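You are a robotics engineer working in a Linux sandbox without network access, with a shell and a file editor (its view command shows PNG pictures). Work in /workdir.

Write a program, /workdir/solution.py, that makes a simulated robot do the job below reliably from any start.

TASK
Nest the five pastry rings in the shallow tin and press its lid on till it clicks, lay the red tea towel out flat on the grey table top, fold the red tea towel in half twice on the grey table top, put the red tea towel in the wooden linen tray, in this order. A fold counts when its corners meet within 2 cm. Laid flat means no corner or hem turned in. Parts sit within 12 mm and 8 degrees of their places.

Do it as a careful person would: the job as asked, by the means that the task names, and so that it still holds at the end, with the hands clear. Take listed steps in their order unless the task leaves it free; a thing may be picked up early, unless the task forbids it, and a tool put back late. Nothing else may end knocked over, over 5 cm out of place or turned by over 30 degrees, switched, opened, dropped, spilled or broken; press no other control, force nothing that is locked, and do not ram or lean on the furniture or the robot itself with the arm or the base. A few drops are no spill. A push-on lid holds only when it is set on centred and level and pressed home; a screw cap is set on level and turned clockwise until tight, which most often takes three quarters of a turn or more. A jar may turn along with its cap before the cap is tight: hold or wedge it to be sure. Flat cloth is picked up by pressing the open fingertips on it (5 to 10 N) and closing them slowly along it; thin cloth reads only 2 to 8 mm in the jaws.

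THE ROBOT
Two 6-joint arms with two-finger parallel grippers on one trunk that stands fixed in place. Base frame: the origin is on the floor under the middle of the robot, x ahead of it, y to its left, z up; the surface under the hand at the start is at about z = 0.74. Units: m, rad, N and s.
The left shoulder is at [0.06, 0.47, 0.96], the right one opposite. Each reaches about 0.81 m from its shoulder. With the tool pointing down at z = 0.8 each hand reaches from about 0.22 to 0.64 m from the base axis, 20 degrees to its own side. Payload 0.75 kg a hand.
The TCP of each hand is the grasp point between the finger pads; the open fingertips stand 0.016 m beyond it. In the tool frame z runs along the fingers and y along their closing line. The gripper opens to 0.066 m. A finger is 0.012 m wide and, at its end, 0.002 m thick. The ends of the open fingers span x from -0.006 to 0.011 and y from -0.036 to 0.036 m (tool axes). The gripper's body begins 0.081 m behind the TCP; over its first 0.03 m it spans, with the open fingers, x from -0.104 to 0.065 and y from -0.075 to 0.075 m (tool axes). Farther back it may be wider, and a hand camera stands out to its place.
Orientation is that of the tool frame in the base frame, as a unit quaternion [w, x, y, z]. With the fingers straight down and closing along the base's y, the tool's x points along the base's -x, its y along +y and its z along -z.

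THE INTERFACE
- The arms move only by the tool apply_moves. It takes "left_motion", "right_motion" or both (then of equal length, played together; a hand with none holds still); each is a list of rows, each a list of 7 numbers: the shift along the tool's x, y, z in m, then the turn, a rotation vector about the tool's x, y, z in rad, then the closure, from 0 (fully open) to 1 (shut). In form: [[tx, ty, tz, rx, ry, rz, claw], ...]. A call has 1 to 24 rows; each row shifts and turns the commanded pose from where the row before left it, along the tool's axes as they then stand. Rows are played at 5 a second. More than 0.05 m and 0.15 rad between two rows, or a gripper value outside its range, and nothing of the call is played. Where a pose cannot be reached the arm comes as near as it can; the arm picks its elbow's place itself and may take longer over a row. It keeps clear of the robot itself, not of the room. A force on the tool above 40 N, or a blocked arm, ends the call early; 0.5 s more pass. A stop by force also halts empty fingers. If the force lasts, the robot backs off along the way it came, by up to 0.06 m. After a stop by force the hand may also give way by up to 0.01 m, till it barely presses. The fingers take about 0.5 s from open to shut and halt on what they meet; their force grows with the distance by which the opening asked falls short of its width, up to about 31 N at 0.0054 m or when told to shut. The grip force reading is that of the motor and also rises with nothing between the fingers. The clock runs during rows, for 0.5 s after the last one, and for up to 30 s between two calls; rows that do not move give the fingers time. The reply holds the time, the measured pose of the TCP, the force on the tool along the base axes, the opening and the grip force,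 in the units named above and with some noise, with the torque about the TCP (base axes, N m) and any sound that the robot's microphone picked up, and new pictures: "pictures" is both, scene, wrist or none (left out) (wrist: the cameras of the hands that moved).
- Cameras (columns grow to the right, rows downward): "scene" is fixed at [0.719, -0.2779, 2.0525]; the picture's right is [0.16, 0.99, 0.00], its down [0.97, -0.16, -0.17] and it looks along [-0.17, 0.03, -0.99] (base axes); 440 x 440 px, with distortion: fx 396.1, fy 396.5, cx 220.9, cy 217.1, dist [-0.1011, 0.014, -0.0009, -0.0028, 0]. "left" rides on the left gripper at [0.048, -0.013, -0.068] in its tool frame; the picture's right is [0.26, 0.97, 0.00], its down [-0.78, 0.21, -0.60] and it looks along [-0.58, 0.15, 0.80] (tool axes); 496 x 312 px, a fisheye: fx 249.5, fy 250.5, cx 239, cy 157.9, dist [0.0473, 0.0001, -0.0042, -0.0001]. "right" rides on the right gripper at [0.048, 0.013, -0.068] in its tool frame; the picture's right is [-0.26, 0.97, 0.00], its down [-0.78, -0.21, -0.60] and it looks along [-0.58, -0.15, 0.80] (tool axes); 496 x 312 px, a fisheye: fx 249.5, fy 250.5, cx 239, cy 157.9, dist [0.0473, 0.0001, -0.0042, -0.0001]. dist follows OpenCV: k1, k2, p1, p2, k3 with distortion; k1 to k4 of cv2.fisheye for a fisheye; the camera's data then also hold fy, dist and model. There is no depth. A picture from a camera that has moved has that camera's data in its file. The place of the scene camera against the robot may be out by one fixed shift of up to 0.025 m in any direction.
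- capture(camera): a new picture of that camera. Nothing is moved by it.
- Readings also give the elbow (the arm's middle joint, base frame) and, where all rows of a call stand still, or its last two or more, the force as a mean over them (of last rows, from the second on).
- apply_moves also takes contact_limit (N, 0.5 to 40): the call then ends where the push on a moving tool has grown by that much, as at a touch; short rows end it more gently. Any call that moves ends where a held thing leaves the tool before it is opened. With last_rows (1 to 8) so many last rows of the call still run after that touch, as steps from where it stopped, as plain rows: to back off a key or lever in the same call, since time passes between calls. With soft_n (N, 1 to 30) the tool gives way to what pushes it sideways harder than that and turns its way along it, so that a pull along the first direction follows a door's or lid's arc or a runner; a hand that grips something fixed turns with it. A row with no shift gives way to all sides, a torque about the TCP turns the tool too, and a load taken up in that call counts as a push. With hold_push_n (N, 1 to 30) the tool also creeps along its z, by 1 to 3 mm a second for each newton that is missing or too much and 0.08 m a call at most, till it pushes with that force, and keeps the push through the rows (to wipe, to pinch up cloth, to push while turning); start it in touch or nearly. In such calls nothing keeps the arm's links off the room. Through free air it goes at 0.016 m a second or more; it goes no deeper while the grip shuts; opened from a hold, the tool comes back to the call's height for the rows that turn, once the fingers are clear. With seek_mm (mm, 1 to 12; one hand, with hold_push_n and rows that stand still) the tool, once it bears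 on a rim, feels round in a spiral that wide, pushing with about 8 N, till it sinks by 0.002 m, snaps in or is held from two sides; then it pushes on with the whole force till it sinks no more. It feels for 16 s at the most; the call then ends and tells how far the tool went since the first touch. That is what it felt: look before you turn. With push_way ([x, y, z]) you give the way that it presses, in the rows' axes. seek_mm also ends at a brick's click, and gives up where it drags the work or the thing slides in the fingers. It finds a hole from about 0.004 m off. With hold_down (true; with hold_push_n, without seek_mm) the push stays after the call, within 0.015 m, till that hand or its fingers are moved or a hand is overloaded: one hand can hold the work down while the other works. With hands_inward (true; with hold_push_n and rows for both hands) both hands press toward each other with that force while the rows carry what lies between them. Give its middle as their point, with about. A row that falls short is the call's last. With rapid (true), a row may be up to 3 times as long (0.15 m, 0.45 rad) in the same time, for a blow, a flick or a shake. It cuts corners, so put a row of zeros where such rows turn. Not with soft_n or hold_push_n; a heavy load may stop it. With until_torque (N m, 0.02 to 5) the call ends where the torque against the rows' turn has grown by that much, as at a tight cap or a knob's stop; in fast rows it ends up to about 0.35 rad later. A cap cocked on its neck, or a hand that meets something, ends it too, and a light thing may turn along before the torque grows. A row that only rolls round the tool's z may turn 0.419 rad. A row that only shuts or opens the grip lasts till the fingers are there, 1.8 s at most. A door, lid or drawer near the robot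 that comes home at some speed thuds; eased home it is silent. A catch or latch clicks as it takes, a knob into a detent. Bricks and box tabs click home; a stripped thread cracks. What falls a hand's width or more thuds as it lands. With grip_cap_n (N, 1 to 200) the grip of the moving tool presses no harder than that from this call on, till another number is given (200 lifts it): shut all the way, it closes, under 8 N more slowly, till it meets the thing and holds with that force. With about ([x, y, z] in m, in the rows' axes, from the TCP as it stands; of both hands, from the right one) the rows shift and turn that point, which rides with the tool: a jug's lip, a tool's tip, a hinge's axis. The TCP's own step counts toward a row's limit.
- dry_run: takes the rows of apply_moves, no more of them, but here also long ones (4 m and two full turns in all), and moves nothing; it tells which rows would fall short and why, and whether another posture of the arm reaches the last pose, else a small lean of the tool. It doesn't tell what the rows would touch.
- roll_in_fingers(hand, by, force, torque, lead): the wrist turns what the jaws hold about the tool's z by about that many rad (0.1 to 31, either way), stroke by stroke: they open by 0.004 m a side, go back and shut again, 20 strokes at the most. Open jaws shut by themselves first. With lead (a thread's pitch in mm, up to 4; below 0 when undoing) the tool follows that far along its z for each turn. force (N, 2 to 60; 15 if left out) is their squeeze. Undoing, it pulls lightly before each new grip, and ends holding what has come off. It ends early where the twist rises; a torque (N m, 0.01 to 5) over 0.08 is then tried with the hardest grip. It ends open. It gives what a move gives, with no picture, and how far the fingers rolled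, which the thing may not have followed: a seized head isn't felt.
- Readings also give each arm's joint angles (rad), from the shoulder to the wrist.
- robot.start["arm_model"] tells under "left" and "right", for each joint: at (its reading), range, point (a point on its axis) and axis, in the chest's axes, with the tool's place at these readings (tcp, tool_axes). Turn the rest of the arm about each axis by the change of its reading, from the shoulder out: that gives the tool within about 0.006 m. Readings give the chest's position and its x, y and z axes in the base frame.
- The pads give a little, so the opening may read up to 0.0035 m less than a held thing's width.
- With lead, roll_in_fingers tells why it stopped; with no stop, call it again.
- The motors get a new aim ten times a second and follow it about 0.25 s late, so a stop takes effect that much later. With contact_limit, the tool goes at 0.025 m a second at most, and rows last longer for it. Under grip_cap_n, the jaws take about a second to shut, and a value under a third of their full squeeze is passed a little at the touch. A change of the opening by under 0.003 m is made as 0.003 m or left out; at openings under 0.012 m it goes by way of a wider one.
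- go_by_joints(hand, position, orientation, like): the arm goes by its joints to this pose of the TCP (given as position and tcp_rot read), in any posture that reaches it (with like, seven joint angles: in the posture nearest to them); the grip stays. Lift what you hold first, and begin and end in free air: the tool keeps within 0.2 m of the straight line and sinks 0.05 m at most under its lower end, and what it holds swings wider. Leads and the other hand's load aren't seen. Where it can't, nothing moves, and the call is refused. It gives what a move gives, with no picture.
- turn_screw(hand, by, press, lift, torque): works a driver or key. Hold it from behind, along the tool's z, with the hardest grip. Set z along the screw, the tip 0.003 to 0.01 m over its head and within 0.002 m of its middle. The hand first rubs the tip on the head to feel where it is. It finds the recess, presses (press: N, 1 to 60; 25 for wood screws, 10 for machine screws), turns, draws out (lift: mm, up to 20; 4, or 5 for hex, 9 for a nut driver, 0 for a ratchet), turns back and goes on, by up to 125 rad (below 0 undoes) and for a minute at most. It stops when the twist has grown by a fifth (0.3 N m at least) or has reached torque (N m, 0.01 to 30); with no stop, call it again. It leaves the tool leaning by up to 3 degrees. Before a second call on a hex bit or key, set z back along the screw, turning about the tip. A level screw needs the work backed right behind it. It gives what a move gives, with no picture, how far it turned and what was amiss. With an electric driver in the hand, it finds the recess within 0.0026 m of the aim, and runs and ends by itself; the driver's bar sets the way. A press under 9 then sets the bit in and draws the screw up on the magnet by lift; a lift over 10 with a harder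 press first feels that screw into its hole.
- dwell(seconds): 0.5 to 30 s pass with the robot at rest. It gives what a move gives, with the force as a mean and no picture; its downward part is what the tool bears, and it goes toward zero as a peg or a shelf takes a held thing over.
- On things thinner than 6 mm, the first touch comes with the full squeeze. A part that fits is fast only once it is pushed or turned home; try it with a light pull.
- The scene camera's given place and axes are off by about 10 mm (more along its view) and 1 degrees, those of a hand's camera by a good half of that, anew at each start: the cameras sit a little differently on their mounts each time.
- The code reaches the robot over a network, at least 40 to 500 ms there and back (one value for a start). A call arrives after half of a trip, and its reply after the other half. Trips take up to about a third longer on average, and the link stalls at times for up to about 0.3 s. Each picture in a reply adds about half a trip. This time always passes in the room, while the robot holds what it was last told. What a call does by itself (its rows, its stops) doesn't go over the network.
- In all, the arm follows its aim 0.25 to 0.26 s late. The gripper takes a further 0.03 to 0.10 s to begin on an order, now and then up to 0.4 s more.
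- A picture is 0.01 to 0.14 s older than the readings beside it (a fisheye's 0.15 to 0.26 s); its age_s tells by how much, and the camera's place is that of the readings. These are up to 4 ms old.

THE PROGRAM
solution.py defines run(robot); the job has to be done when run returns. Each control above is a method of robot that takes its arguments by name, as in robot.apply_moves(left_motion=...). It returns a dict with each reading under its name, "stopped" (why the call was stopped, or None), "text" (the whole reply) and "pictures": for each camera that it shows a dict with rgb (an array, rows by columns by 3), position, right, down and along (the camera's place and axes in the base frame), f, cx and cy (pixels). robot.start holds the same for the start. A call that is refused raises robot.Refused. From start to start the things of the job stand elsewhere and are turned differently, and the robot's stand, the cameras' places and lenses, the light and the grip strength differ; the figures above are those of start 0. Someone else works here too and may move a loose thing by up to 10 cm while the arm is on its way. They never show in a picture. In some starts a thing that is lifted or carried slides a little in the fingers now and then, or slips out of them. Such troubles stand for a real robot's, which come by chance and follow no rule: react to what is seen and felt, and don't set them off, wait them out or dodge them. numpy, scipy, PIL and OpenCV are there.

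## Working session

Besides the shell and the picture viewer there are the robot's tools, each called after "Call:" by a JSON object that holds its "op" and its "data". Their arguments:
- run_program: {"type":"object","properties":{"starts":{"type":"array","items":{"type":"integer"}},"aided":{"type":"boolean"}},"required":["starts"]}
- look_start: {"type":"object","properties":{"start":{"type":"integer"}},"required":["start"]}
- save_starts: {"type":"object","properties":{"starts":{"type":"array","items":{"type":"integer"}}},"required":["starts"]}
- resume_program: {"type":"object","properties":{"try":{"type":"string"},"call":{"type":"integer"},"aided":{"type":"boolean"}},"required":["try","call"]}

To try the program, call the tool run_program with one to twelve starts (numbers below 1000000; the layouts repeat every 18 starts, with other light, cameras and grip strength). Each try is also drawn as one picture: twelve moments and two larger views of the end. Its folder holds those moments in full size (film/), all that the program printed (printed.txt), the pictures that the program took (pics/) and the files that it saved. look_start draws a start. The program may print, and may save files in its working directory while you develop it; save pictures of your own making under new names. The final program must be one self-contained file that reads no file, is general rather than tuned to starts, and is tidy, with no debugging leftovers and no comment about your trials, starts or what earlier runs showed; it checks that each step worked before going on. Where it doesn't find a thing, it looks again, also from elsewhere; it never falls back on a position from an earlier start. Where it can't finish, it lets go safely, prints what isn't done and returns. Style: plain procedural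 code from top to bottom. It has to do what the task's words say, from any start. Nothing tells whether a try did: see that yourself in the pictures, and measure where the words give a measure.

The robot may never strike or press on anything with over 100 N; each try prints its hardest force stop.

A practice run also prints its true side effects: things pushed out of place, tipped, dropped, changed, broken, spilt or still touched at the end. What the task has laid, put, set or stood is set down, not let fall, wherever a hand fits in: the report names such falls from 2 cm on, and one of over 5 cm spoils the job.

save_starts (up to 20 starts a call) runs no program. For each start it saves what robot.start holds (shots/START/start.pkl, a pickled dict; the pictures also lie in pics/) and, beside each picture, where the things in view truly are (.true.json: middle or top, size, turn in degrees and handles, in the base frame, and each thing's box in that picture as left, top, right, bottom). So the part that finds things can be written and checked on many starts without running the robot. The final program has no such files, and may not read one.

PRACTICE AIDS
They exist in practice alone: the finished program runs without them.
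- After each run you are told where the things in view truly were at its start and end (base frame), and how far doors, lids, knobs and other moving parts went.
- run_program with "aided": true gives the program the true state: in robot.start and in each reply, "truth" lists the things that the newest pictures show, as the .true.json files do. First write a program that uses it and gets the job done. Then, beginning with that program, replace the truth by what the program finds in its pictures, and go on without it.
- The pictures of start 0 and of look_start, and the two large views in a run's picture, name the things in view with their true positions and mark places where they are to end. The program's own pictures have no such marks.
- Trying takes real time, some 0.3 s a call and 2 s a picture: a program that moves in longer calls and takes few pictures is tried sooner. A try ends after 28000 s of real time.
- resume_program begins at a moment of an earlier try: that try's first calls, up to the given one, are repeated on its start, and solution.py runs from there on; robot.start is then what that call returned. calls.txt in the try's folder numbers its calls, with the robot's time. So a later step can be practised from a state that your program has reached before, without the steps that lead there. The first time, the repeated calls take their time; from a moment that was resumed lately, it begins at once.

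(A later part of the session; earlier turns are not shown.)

Call:
{"op": "run_program", "data": {"starts": [73,74,75,76,77,78,79,80,81,82,83,84]}}

```text
start 73: the program ran to its end; ended at 248 s after 75 calls; force stops 0; side effects: none; picture: runs/131_start73/film.png
truly, at the start (base frame, m): shallow tin middle [0.378, 0.142, 0.759], turned -90.0 degrees; purple pastry ring middle [0.481, 0.174, 0.767], turned -34.0 degrees; blue pastry ring middle [0.491, 0.275, 0.767], turned 20.0 degrees; green pastry ring middle [0.259, 0.188, 0.767], turned 95.0 degrees; yellow pastry ring middle [0.355, 0.245, 0.767], turned -156.0 degrees; red pastry ring middle [0.512, 0.09, 0.762], turned 91.0 degrees; deep tin lid middle [0.641, 0.168, 0.773], turned 68.0 degrees; red tea towel middle [0.437, -0.121, 0.757], its own corners [[0.315, -0.047, 0.77], [0.35, -0.241, 0.741], [0.578, -0.209, 0.755], [0.561, -0.054, 0.741]], 25% lying open; grey table top top [0.598, -0.123, 0.74], turned -90.0 degrees; linen tray top [0.438, -0.451, 0.746], turned -74.0 degrees; pastry board middle [0.378, 0.187, 0.746], turned -90.0 degrees; wooden coaster middle [0.585, 0.177, 0.744], turned -87.0 degrees; blue washing tub middle [0.618, 0.392, 0.772], turned -90.0 degrees
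truly, at the end (base frame, m): shallow tin middle [0.379, 0.143, 0.759], turned -90.0 degrees; purple pastry ring middle [0.481, 0.176, 0.767], turned -34.0 degrees; blue pastry ring middle [0.491, 0.277, 0.767], turned 21.0 degrees; green pastry ring middle [0.259, 0.188, 0.767], turned 95.0 degrees; yellow pastry ring middle [0.355, 0.246, 0.767], turned -156.0 degrees; red pastry ring middle [0.765, -0.143, 0.768], turned 125.0 degrees; deep tin lid middle [0.648, 0.172, 0.773], turned 63.0 degrees; red tea towel middle [0.437, -0.121, 0.757], its own corners [[0.315, -0.047, 0.77], [0.35, -0.241, 0.741], [0.578, -0.209, 0.755], [0.561, -0.054, 0.741]], 25% lying open; grey table top top [0.598, -0.123, 0.74], turned -90.0 degrees; linen tray top [0.438, -0.451, 0.746], turned -74.0 degrees; pastry board middle [0.378, 0.188, 0.746], turned -90.0 degrees; wooden linen tray middle [0.438, -0.451, 0.757], turned -74.0 degrees; wooden coaster middle [0.593, 0.186, 0.744], turned -92.0 degrees; blue washing tub middle [0.618, 0.392, 0.772], turned -90.0 degrees
Stopped because the red part was not found. Not done: nest the rings, press the lid on, lay the towel flat, fold it twice, put it in the tray.

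start 74: the program ran to its end; ended at 862 s after 386 calls; force stops 0; side effects: none; picture: runs/131_start74/film.png
truly, at the start (base frame, m): shallow tin middle [0.259, 0.143, 0.759], turned 101.0 degrees; purple pastry ring middle [0.431, 0.162, 0.767], turned -24.0 degrees; blue pastry ring middle [0.413, 0.212, 0.767], turned 146.0 degrees; green pastry ring middle [0.266, 0.226, 0.767], turned 68.0 degrees; yellow pastry ring middle [0.345, 0.186, 0.767], turned -91.0 degrees; red pastry ring middle [0.366, 0.052, 0.767], turned 147.0 degrees; deep tin lid middle [0.546, 0.066, 0.773], turned -76.0 degrees; red tea towel middle [0.387, -0.171, 0.757], its own corners [[0.265, -0.097, 0.77], [0.3, -0.291, 0.741], [0.528, -0.259, 0.755], [0.511, -0.104, 0.741]], 25% lying open; grey table top top [0.548, -0.173, 0.74], turned -90.0 degrees; linen tray top [0.385, -0.451, 0.746], turned -92.0 degrees; pastry board middle [0.339, 0.131, 0.746], turned -91.0 degrees; wooden linen tray middle [0.385, -0.451, 0.757], turned -92.0 degrees; wooden coaster middle [0.554, 0.122, 0.744], turned -100.0 degrees; blue washing tub middle [0.568, 0.342, 0.772], turned -90.0 degrees
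truly, at the end (base frame, m): shallow tin middle [0.259, 0.143, 0.759], turned 103.0 degrees; deep tin lid middle [0.259, 0.143, 0.784], turned -114.0 degrees; red tea towel middle [0.378, -0.463, 0.751], its own corners [[0.493, -0.386, 0.749], [0.498, -0.381, 0.75], [0.516, -0.397, 0.747], [0.504, -0.385, 0.747]], 27% lying open; grey table top top [0.548, -0.173, 0.74], turned -90.0 degrees; linen tray top [0.386, -0.445, 0.746], turned -91.0 degrees; wooden linen tray middle [0.386, -0.445, 0.757], turned -91.0 degrees; pastry board middle [0.339, 0.131, 0.746], turned -91.0 degrees; blue washing tub middle [0.568, 0.342, 0.772], turned -90.0 degrees; wooden coaster middle [0.554, 0.122, 0.744], turned -100.0 degrees

start 75: the program ran to its end; ended at 787 s after 366 calls; force stops 0; side effects: none; picture: runs/131_start75/film.png
truly, at the start (base frame, m): shallow tin middle [0.328, 0.092, 0.759], turned -90.0 degrees; purple pastry ring middle [0.382, 0.162, 0.767], turned -27.0 degrees; blue pastry ring middle [0.212, 0.119, 0.767], turned -48.0 degrees; green pastry ring middle [0.258, 0.227, 0.767], turned -80.0 degrees; yellow pastry ring middle [0.219, 0.047, 0.767], turned -6.0 degrees; red pastry ring middle [0.341, 0.226, 0.767], turned 83.0 degrees; deep tin lid middle [0.55, 0.166, 0.773], turned -95.0 degrees; red tea towel middle [0.387, -0.171, 0.757], its own corners [[0.265, -0.097, 0.77], [0.3, -0.291, 0.741], [0.526, -0.248, 0.761], [0.511, -0.104, 0.741]], 24% lying open; linen tray top [0.4, -0.418, 0.746], turned -78.0 degrees; wooden linen tray middle [0.4, -0.418, 0.757], turned -78.0 degrees; pastry board middle [0.328, 0.137, 0.746], turned -90.0 degrees; wooden coaster middle [0.588, 0.133, 0.744], turned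 -73.0 degrees
truly, at the end (base frame, m): shallow tin middle [0.328, 0.089, 0.759], turned -91.0 degrees; deep tin lid middle [0.328, 0.089, 0.784], turned -117.0 degrees; red tea towel middle [0.403, -0.421, 0.754], its own corners [[0.487, -0.362, 0.757], [0.478, -0.343, 0.78], [0.528, -0.353, 0.764], [0.51, -0.331, 0.747]], 25% lying open; grey table top top [0.548, -0.173, 0.74], turned -90.0 degrees; linen tray top [0.406, -0.416, 0.746], turned -88.0 degrees; wooden linen tray middle [0.406, -0.416, 0.757], turned -88.0 degrees; pastry board middle [0.328, 0.137, 0.746], turned -90.0 degrees; blue washing tub middle [0.568, 0.342, 0.772], turned -90.0 degrees; wooden coaster middle [0.588, 0.133, 0.744], turned -72.0 degrees

start 76: the program ran to its end; ended at 796 s after 370 calls; force stops 0; side effects: none; picture: runs/131_start76/film.png
truly, at the start (base frame, m): shallow tin middle [0.366, 0.131, 0.759], turned -87.0 degrees; purple pastry ring middle [0.309, 0.199, 0.767], turned -61.0 degrees; blue pastry ring middle [0.534, 0.192, 0.756], turned -86.0 degrees; green pastry ring middle [0.241, 0.251, 0.767], turned 44.0 degrees; yellow pastry ring middle [0.401, 0.253, 0.767], turned -49.0 degrees; red pastry ring middle [0.449, 0.093, 0.767], turned -174.0 degrees; deep tin lid middle [0.62, 0.172, 0.775], turned 9.0 degrees; red tea towel middle [0.437, -0.121, 0.757], its own corners [[0.315, -0.047, 0.77], [0.35, -0.241, 0.741], [0.578, -0.209, 0.755], [0.561, -0.054, 0.741]], 25% lying open; grey table top top [0.598, -0.123, 0.74], turned -90.0 degrees; linen tray top [0.462, -0.46, 0.746], turned -82.0 degrees; wooden linen tray middle [0.462, -0.46, 0.757], turned -82.0 degrees; pastry board middle [0.364, 0.176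, 0.746], turned -87.0 degrees
truly, at the end (base frame, m): shallow tin middle [0.37, 0.129, 0.759], turned -88.0 degrees; deep tin lid middle [0.37, 0.129, 0.784], turned -12.0 degrees; red tea towel middle [0.459, -0.478, 0.753], its own corners [[0.569, -0.387, 0.75], [0.558, -0.386, 0.751], [0.581, -0.396, 0.748], [0.576, -0.381, 0.747]], 25% lying open; grey table top top [0.598, -0.123, 0.74], turned -90.0 degrees; linen tray top [0.465, -0.456, 0.746], turned -86.0 degrees; pastry board middle [0.364, 0.176, 0.746], turned -87.0 degrees; wooden linen tray middle [0.465, -0.456, 0.757], turned -86.0 degrees; wooden coaster middle [0.612, 0.157, 0.744], turned -58.0 degrees; blue washing tub middle [0.644, 0.381, 0.772], turned -88.0 degrees

start 77: the program ran to its end; ended at 1034 s after 452 calls; force stops 0; side effects: none; picture: runs/131_start77/film.png
truly, at the start (base frame, m): shallow tin middle [0.338, 0.166, 0.759], turned -108.0 degrees; purple pastry ring middle [0.456, 0.371, 0.752], turned 179.0 degrees; blue pastry ring middle [0.243, 0.141, 0.761], turned 46.0 degrees; green pastry ring middle [0.257, 0.271, 0.767], turned -37.0 degrees; yellow pastry ring middle [0.371, 0.332, 0.767], turned -79.0 degrees; red pastry ring middle [0.486, 0.227, 0.767], turned -75.0 degrees; deep tin lid middle [0.625, 0.229, 0.771], turned 159.0 degrees; red tea towel middle [0.437, -0.071, 0.757], its own corners [[0.315, 0.003, 0.77], [0.35, -0.191, 0.741], [0.578, -0.159, 0.755], [0.561, -0.004, 0.741]], 25% lying open; grey table top top [0.598, -0.073, 0.74], turned -90.0 degrees; linen tray top [0.438, -0.357, 0.746], turned -74.0 degrees; pastry board middle [0.376, 0.244, 0.746], turned -92.0 degrees; wooden linen tray middle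 [0.438, -0.357, 0.757], turned -74.0 degrees; wooden coaster middle [0.585, 0.176, 0.744], turned -92.0 degrees
truly, at the end (base frame, m): shallow tin middle [0.339, 0.166, 0.759], turned -109.0 degrees; deep tin lid middle [0.339, 0.166, 0.784], turned 9.0 degrees; red tea towel middle [0.441, -0.353, 0.752], its own corners [[0.544, -0.255, 0.754], [0.538, -0.26, 0.754], [0.554, -0.269, 0.762], [0.551, -0.253, 0.747]], 25% lying open; grey table top top [0.598, -0.073, 0.74], turned -90.0 degrees; linen tray top [0.446, -0.356, 0.746], turned -83.0 degrees; pastry board middle [0.376, 0.244, 0.746], turned -92.0 degrees; wooden linen tray middle [0.446, -0.356, 0.757], turned -83.0 degrees; wooden coaster middle [0.585, 0.176, 0.744], turned -92.0 degrees; blue washing tub middle [0.618, 0.442, 0.772], turned -90.0 degrees

start 78: the program ran to its end; ended at 931 s after 379 calls; force stops 0; side effects: none; picture: runs/131_start78/film.png
truly, at the start (base frame, m): shallow tin middle [0.354, 0.111, 0.759], turned -103.0 degrees; purple pastry ring middle [0.514, 0.174, 0.752], turned -89.0 degrees; blue pastry ring middle [0.43, 0.274, 0.767], turned -86.0 degrees; green pastry ring middle [0.248, 0.197, 0.767], turned 59.0 degrees; yellow pastry ring middle [0.365, 0.294, 0.762], turned -95.0 degrees; red pastry ring middle [0.472, 0.095, 0.767], turned -122.0 degrees; deep tin lid middle [0.616, 0.169, 0.775], turned 26.0 degrees; red tea towel middle [0.437, -0.121, 0.757], its own corners [[0.315, -0.047, 0.77], [0.35, -0.241, 0.741], [0.578, -0.209, 0.755], [0.561, -0.054, 0.741]], 25% lying open; grey table top top [0.598, -0.123, 0.74], turned -90.0 degrees; linen tray top [0.451, -0.472, 0.746], turned -106.0 degrees; pastry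 board middle [0.361, 0.183, 0.746], turned -88.0 degrees; wooden coaster middle [0.593, 0.146, 0.744], turned -71.0 degrees
truly, at the end (base frame, m): shallow tin middle [0.354, 0.109, 0.759], turned -103.0 degrees; deep tin lid middle [0.354, 0.109, 0.784], turned 4.0 degrees; red tea towel middle [0.447, -0.459, 0.751], its own corners [[0.568, -0.382, 0.756], [0.559, -0.388, 0.754], [0.566, -0.395, 0.767], [0.567, -0.379, 0.747]], 26% lying open; grey table top top [0.598, -0.123, 0.74], turned -90.0 degrees; linen tray top [0.457, -0.465, 0.746], turned -99.0 degrees; pastry board middle [0.361, 0.183, 0.746], turned -88.0 degrees; wooden linen tray middle [0.457, -0.465, 0.757], turned -99.0 degrees; wooden coaster middle [0.594, 0.147, 0.744], turned -71.0 degrees; blue washing tub middle [0.618, 0.392, 0.772], turned -90.0 degrees

start 79: the program ran to its end; ended at 846 s after 368 calls; force stops 0; side effects: none; picture: runs/131_start79/film.png
truly, at the start (base frame, m): shallow tin middle [0.401, 0.094, 0.759], turned -3.0 degrees; purple pastry ring middle [0.465, 0.269, 0.767], turned 14.0 degrees; blue pastry ring middle [0.29, 0.167, 0.767], turned -96.0 degrees; green pastry ring middle [0.25, 0.262, 0.767], turned -18.0 degrees; yellow pastry ring middle [0.323, 0.269, 0.767], turned -131.0 degrees; red pastry ring middle [0.487, 0.156, 0.767], turned 73.0 degrees; deep tin lid middle [0.595, 0.187, 0.775], turned 37.0 degrees; red tea towel middle [0.437, -0.121, 0.757], its own corners [[0.315, -0.047, 0.77], [0.35, -0.241, 0.741], [0.578, -0.209, 0.755], [0.561, -0.054, 0.741]], 25% lying open; grey table top top [0.598, -0.123, 0.74], turned -90.0 degrees; linen tray top [0.422, -0.475, 0.746], turned -81.0 degrees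; pastry board middle [0.378, 0.187, 0.746], turned -90.0 degrees
truly, at the end (base frame, m): shallow tin middle [0.409, 0.108, 0.759], turned -6.0 degrees; deep tin lid middle [0.409, 0.108, 0.784], turned 18.0 degrees; red tea towel middle [0.417, -0.484, 0.752], its own corners [[0.525, -0.395, 0.75], [0.507, -0.395, 0.761], [0.524, -0.401, 0.751], [0.535, -0.383, 0.747]], 26% lying open; grey table top top [0.598, -0.123, 0.74], turned -90.0 degrees; linen tray top [0.425, -0.473, 0.746], turned -84.0 degrees; pastry board middle [0.378, 0.187, 0.746], turned -90.0 degrees; wooden linen tray middle [0.425, -0.473, 0.757], turned -84.0 degrees; wooden coaster middle [0.615, 0.173, 0.744], turned -68.0 degrees; blue washing tub middle [0.632, 0.391, 0.772], turned -90.0 degrees

start 80: the program ran to its end; ended at 780 s after 360 calls; force stops 0; side effects: none; picture: runs/131_start80/film.png
truly, at the start (base frame, m): shallow tin middle [0.366, 0.179, 0.759], turned -88.0 degrees; purple pastry ring middle [0.493, 0.307, 0.767], turned 92.0 degrees; blue pastry ring middle [0.278, 0.152, 0.767], turned 23.0 degrees; green pastry ring middle [0.437, 0.336, 0.762], turned 56.0 degrees; yellow pastry ring middle [0.27, 0.272, 0.767], turned -86.0 degrees; red pastry ring middle [0.499, 0.171, 0.767], turned -44.0 degrees; deep tin lid middle [0.632, 0.175, 0.773], turned -2.0 degrees; red tea towel middle [0.437, -0.071, 0.757], its own corners [[0.315, 0.003, 0.77], [0.35, -0.191, 0.741], [0.578, -0.159, 0.755], [0.561, -0.004, 0.741]], 25% lying open; grey table top top [0.598, -0.073, 0.74], turned -90.0 degrees; linen tray top [0.421, -0.427, 0.746], turned -108.0 degrees; pastry board middle [0.364, 0.224, 0.746], turned -88.0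 degrees; wooden coaster middle [0.572, 0.179, 0.744], turned -100.0 degrees; wooden linen tray middle [0.421, -0.427, 0.757], turned -108.0 degrees
truly, at the end (base frame, m): shallow tin middle [0.369, 0.176, 0.759], turned -89.0 degrees; deep tin lid middle [0.369, 0.176, 0.784], turned -48.0 degrees; red tea towel middle [0.41, -0.418, 0.75], its own corners [[0.532, -0.35, 0.75], [0.535, -0.346, 0.753], [0.545, -0.362, 0.749], [0.545, -0.35, 0.747]], 27% lying open; grey table top top [0.598, -0.073, 0.74], turned -90.0 degrees; linen tray top [0.424, -0.423, 0.746], turned -101.0 degrees; pastry board middle [0.364, 0.223, 0.746], turned -88.0 degrees; wooden linen tray middle [0.424, -0.423, 0.757], turned -101.0 degrees; wooden coaster middle [0.571, 0.179, 0.744], turned -101.0 degrees

start 81: the program ran to its end; ended at 826 s after 378 calls; force stops 0; side effects: none; picture: runs/131_start81/film.png
truly, at the start (base frame, m): shallow tin middle [0.371, 0.085, 0.757], turned -116.0 degrees; purple pastry ring middle [0.408, 0.191, 0.767], turned 13.0 degrees; blue pastry ring middle [0.28, 0.094, 0.767], turned -166.0 degrees; green pastry ring middle [0.308, 0.259, 0.767], turned -14.0 degrees; yellow pastry ring middle [0.332, 0.179, 0.767], turned -163.0 degrees; red pastry ring middle [0.502, 0.132, 0.767], turned 20.0 degrees; deep tin lid middle [0.632, 0.151, 0.772], turned -173.0 degrees; red tea towel middle [0.437, -0.121, 0.757], its own corners [[0.315, -0.047, 0.77], [0.35, -0.241, 0.741], [0.578, -0.209, 0.755], [0.561, -0.054, 0.741]], 25% lying open; grey table top top [0.598, -0.123, 0.74], turned -90.0 degrees; linen tray top [0.411, -0.522, 0.746], turned -81.0 degrees; pastry board middle [0.378, 0.187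, 0.746], turned -90.0 degrees; wooden coaster middle [0.62, 0.2, 0.744], turned -119.0 degrees; blue washing tub middle [0.586, 0.382, 0.772], turned -91.0 degrees; wooden linen tray middle [0.411, -0.522, 0.757], turned -81.0 degrees
truly, at the end (base frame, m): shallow tin middle [0.377, 0.107, 0.759], turned -112.0 degrees; deep tin lid middle [0.377, 0.107, 0.784], turned -162.0 degrees; red tea towel middle [0.415, -0.533, 0.752], its own corners [[0.518, -0.437, 0.752], [0.542, -0.447, 0.757], [0.521, -0.448, 0.755], [0.513, -0.44, 0.747]], 26% lying open; grey table top top [0.598, -0.123, 0.74], turned -90.0 degrees; linen tray top [0.411, -0.522, 0.746], turned -81.0 degrees; pastry board middle [0.378, 0.187, 0.746], turned -90.0 degrees; wooden linen tray middle [0.411, -0.522, 0.757], turned -81.0 degrees; blue washing tub middle [0.586, 0.382, 0.772], turned -91.0 degrees; wooden coaster middle [0.619, 0.201, 0.744], turned -119.0 degrees

start 82: the program ran to its end; ended at 774 s after 363 calls; force stops 0; side effects: none; picture: runs/131_start82/film.png
truly, at the start (base frame, m): shallow tin middle [0.297, 0.083, 0.757], turned -64.0 degrees; purple pastry ring middle [0.306, 0.219, 0.767], turned -155.0 degrees; blue pastry ring middle [0.301, 0.168, 0.767], turned -133.0 degrees; green pastry ring middle [0.281, 0.278, 0.767], turned -109.0 degrees; yellow pastry ring middle [0.389, 0.269, 0.767], turned 112.0 degrees; red pastry ring middle [0.476, 0.136, 0.767], turned -92.0 degrees; deep tin lid middle [0.636, 0.139, 0.773], turned -176.0 degrees; red tea towel middle [0.437, -0.121, 0.757], its own corners [[0.315, -0.048, 0.77], [0.35, -0.241, 0.741], [0.578, -0.209, 0.755], [0.561, -0.054, 0.741]], 25% lying open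; grey table top top [0.598, -0.123, 0.74], turned -90.0 degrees; linen tray top [0.455, -0.428, 0.746], turned -114.0 degrees; wooden linen tray middle [0.455, -0.428, 0.757], turned -114.0 degrees; pastry board middle [0.382, 0.183, 0.746], turned -92.0 degrees
truly, at the end (base frame, m): shallow tin middle [0.285, 0.114, 0.759], turned -58.0 degrees; deep tin lid middle [0.285, 0.114, 0.784], turned 127.0 degrees; red tea towel middle [0.439, -0.437, 0.753], its own corners [[0.552, -0.423, 0.754], [0.562, -0.377, 0.749], [0.585, -0.39, 0.747], [0.567, -0.373, 0.747]], 26% lying open; grey table top top [0.598, -0.123, 0.74], turned -90.0 degrees; linen tray top [0.455, -0.425, 0.746], turned -101.0 degrees; pastry board middle [0.382, 0.183, 0.746], turned -91.0 degrees; wooden linen tray middle [0.455, -0.425, 0.757], turned -101.0 degrees; wooden coaster middle [0.61, 0.194, 0.744], turned -70.0 degrees; blue washing tub middle [0.645, 0.383, 0.772], turned -92.0 degrees

start 83: the program ran to its end; ended at 798 s after 360 calls; force stops 0; side effects: none; picture: runs/131_start83/film.png
truly, at the start (base frame, m): shallow tin middle [0.332, 0.1, 0.759], turned 13.0 degrees; purple pastry ring middle [0.261, 0.174, 0.767], turned -63.0 degrees; blue pastry ring middle [0.249, 0.092, 0.767], turned -169.0 degrees; green pastry ring middle [0.375, 0.183, 0.767], turned -49.0 degrees; yellow pastry ring middle [0.377, 0.275, 0.762], turned -71.0 degrees; red pastry ring middle [0.484, 0.217, 0.767], turned 163.0 degrees; deep tin lid middle [0.629, 0.218, 0.771], turned -122.0 degrees; red tea towel middle [0.437, -0.121, 0.757], its own corners [[0.315, -0.047, 0.77], [0.35, -0.241, 0.741], [0.578, -0.209, 0.755], [0.561, -0.054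, 0.741]], 25% lying open; grey table top top [0.598, -0.123, 0.74], turned -90.0 degrees; linen tray top [0.441, -0.479, 0.746], turned -88.0 degrees; pastry board middle [0.363, 0.165, 0.746], turned -92.0 degrees
truly, at the end (base frame, m): shallow tin middle [0.334, 0.094, 0.759], turned 13.0 degrees; deep tin lid middle [0.334, 0.094, 0.784], turned -152.0 degrees; red tea towel middle [0.438, -0.486, 0.753], its own corners [[0.556, -0.4, 0.752], [0.56, -0.41, 0.751], [0.561, -0.413, 0.751], [0.546, -0.398, 0.747]], 25% lying open; grey table top top [0.598, -0.123, 0.74], turned -90.0 degrees; linen tray top [0.445, -0.475, 0.746], turned -90.0 degrees; pastry board middle [0.363, 0.165, 0.746], turned -92.0 degrees; wooden linen tray middle [0.445, -0.475, 0.757], turned -90.0 degrees; wooden coaster middle [0.582, 0.167, 0.744], turned -92.0 degrees; blue washing tub middle [0.651, 0.38, 0.772], turned -91.0 degrees

start 84: the program ran to its end; ended at 799 s after 370 calls; force stops 0; side effects: none; picture: runs/131_start84/film.png
truly, at the start (base frame, m): shallow tin middle [0.381, 0.109, 0.759], turned 143.0 degrees; purple pastry ring middle [0.295, 0.259, 0.767], turned -95.0 degrees; blue pastry ring middle [0.294, 0.105, 0.767], turned 61.0 degrees; green pastry ring middle [0.239, 0.279, 0.763], turned -2.0 degrees; yellow pastry ring middle [0.378, 0.242, 0.767], turned 103.0 degrees; red pastry ring middle [0.262, 0.198, 0.767], turned 162.0 degrees; deep tin lid middle [0.567, 0.167, 0.775], turned -17.0 degrees; red tea towel middle [0.437, -0.121, 0.757], its own corners [[0.315, -0.047, 0.77], [0.35, -0.241, 0.741], [0.578, -0.209, 0.755], [0.561, -0.054, 0.741]], 25% lying open; grey table top top [0.598, -0.123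, 0.74], turned -90.0 degrees; linen tray top [0.424, -0.471, 0.746], turned -84.0 degrees; pastry board middle [0.357, 0.174, 0.746], turned -94.0 degrees; wooden coaster middle [0.59, 0.167, 0.744], turned -114.0 degrees; wooden linen tray middle [0.424, -0.471, 0.757], turned -84.0 degrees; blue washing tub middle [0.605, 0.388, 0.772], turned -92.0 degrees
truly, at the end (base frame, m): shallow tin middle [0.417, 0.151, 0.759], turned 145.0 degrees; deep tin lid middle [0.417, 0.151, 0.784], turned -32.0 degrees; red tea towel middle [0.422, -0.464, 0.752], its own corners [[0.524, -0.369, 0.754], [0.534, -0.387, 0.749], [0.53, -0.384, 0.751], [0.53, -0.367, 0.747]], 26% lying open; grey table top top [0.598, -0.123, 0.74], turned -90.0 degrees; linen tray top [0.429, -0.469, 0.746], turned -88.0 degrees; pastry board middle [0.357, 0.174, 0.746], turned -94.0 degrees; wooden linen tray middle [0.429, -0.469, 0.757], turned -88.0 degrees; wooden coaster middle [0.59, 0.168, 0.744], turned -114.0 degrees; blue washing tub middle [0.605, 0.388, 0.772], turned -92.0 degrees
```

```bash
cd /workdir && ls runs/131_start73/pics | head -80 | tr '\n' ' '; ls runs/131_start73/film; cat runs/131_start73/calls.txt | sed -n '20,75p' | tr '\n' ';'; cat viz.py | head -30
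```

```text
000_left.json 000_left.png 000_right.json 000_right.png 000_scene.json 000_scene.png 001_left.json 001_left.png 001_right.json 001_right.png 002_left.json 002_left.png 002_right.json 002_right.png 004_left.json 004_left.png 004_right.json 004_right.png 005_left.json 005_left.png 005_right.json 005_right.png 007_left.json 007_left.png 007_right.json 007_right.png 008_left.json 008_left.png 008_right.json 008_right.png 010_left.json 010_left.png 010_right.json 010_right.png 011_left.json 011_left.png 011_right.json 011_right.png 013_left.json 013_left.png 013_right.json 013_right.png 014_left.json 014_left.png 014_right.json 014_right.png 016_left.json 016_left.png 016_right.json 016_right.png 019_left.json 019_left.png 020_left.json 020_left.png 022_left.json 022_left.png 023_left.json 023_left.png 025_left.json 025_left.png 026_left.json 026_left.png 027_left.json 027_left.png 029_left.json 029_left.png 030_left.json 030_left.png 032_left.json 032_left.png 033_left.json 033_left.png 035_left.json 035_left.png 048_left.json 048_left.png 049_left.json 049_left.png 051_left.json 051_left.png 00_0s.png
01_22s.png
02_39s.png
03_61s.png
04_87s.png
05_105s.png
06_117s.png
07_139s.png
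08_158s.png
09_190s.png
10_217s.png
11_248s.png
20 72.3 s apply_moves;21 86.5 s apply_moves;22 89.7 s apply_moves;23 93.3 s apply_moves;24 96.6 s apply_moves;25 98.6 s apply_moves;26 99.6 s apply_moves;27 100.6 s apply_moves;28 102.7 s apply_moves;29 104.7 s apply_moves;30 105.9 s apply_moves;31 107.4 s apply_moves;32 109.2 s apply_moves;33 110.6 s apply_moves;34 113.4 s apply_moves;35 116.8 s apply_moves;36 120.8 s apply_moves;37 123.1 s apply_moves;38 125.8 s apply_moves;39 128.1 s apply_moves;40 130.4 s apply_moves;41 132.7 s apply_moves;42 136.2 s apply_moves;43 139.4 s apply_moves;44 144.7 s apply_moves;45 148.0 s apply_moves;46 151.3 s apply_moves;47 154.6 s apply_moves;48 157.8 s apply_moves;49 160.5 s apply_moves;50 165.4 s apply_moves;51 167.7 s apply_moves;52 170.2 s apply_moves;53 172.5 s apply_moves;54 174.8 s apply_moves;55 177.1 s apply_moves;56 180.6 s apply_moves;57 183.9 s apply_moves;58 190.0 s apply_moves;59 193.4 s apply_moves;60 197.1 s apply_moves;61 199.6 s apply_moves;62 202.9 s apply_moves;63 205.2 s apply_moves;64 207.5 s apply_moves;65 210.0 s apply_moves;66 213.5 s apply_moves;67 217.1 s apply_moves;68 224.9 s apply_moves;69 228.2 s apply_moves;70 232.4 s apply_moves;71 235.7 s apply_moves;72 239.3 s apply_moves;73 242.6 s apply_moves;74 246.8 s apply_moves;75 248.3 s apply_moves;from lib import *
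def big(view,sc=2):
    return cv2.resize(view['rgb'][:,:,::-1],None,fx=sc,fy=sc,interpolation=cv2.INTER_CUBIC)
def circ(c,r,axis=(0,0,1),n=64):
    a=np.linspace(0,2*np.pi,n); M=swing(UP,unit(axis)) if unit(axis)[2]>-0.99 else np.eye(3)
    return np.array(c)+np.stack([r*np.cos(a),r*np.sin(a),0*a],-1)@M.T
def line(im,uv,col,sc=2,closed=False):
    cv2.polylines(im,[np.round(((uv+0.5)*sc-0.5)*16).astype(np.int32)],closed,col,1,cv2.LINE_AA,4)
def dots(im,uv,col,sc=2,r=1):
    for p in np.reshape(uv,(-1,2)): cv2.circle(im,tuple(np.round((p+0.5)*sc-0.5).astype(int).tolist()),r,col,-1)
def grid(ims,cols,out='v/a.png'):
    H=max(i.shape[0] for i in ims); W=max(i.shape[1] for i in ims); M=np.zeros((((len(ims)+cols-1)//cols)*H,cols*W,3),np.uint8)
    for k,i in enumerate(ims): M[k//cols*H:k//cols*H+i.shape[0],k%cols*W:k%cols*W+i.shape[1]]=i if i.ndim==3 else i[:,:,None]
    cv2.imwrite(out,M)
def crop(im,uv,half,sc=2):
    c=(np.array(uv)*sc).astype(int); p=cv2.copyMakeBorder(im,half,half,half,half,0); c=np.clip(c,0,[im.shape[1],im.shape[0]])
    return p[c[1]:c[1]+2*half,c[0]:c[0]+2*half]
def text(im,t):
    cv2.putText(im,str(t),(3,14),0,0.5,(0,255,255),1); return im
def loadS(path):
    S.clear(); S.update(pickle.load(open(path,'rb')))
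```

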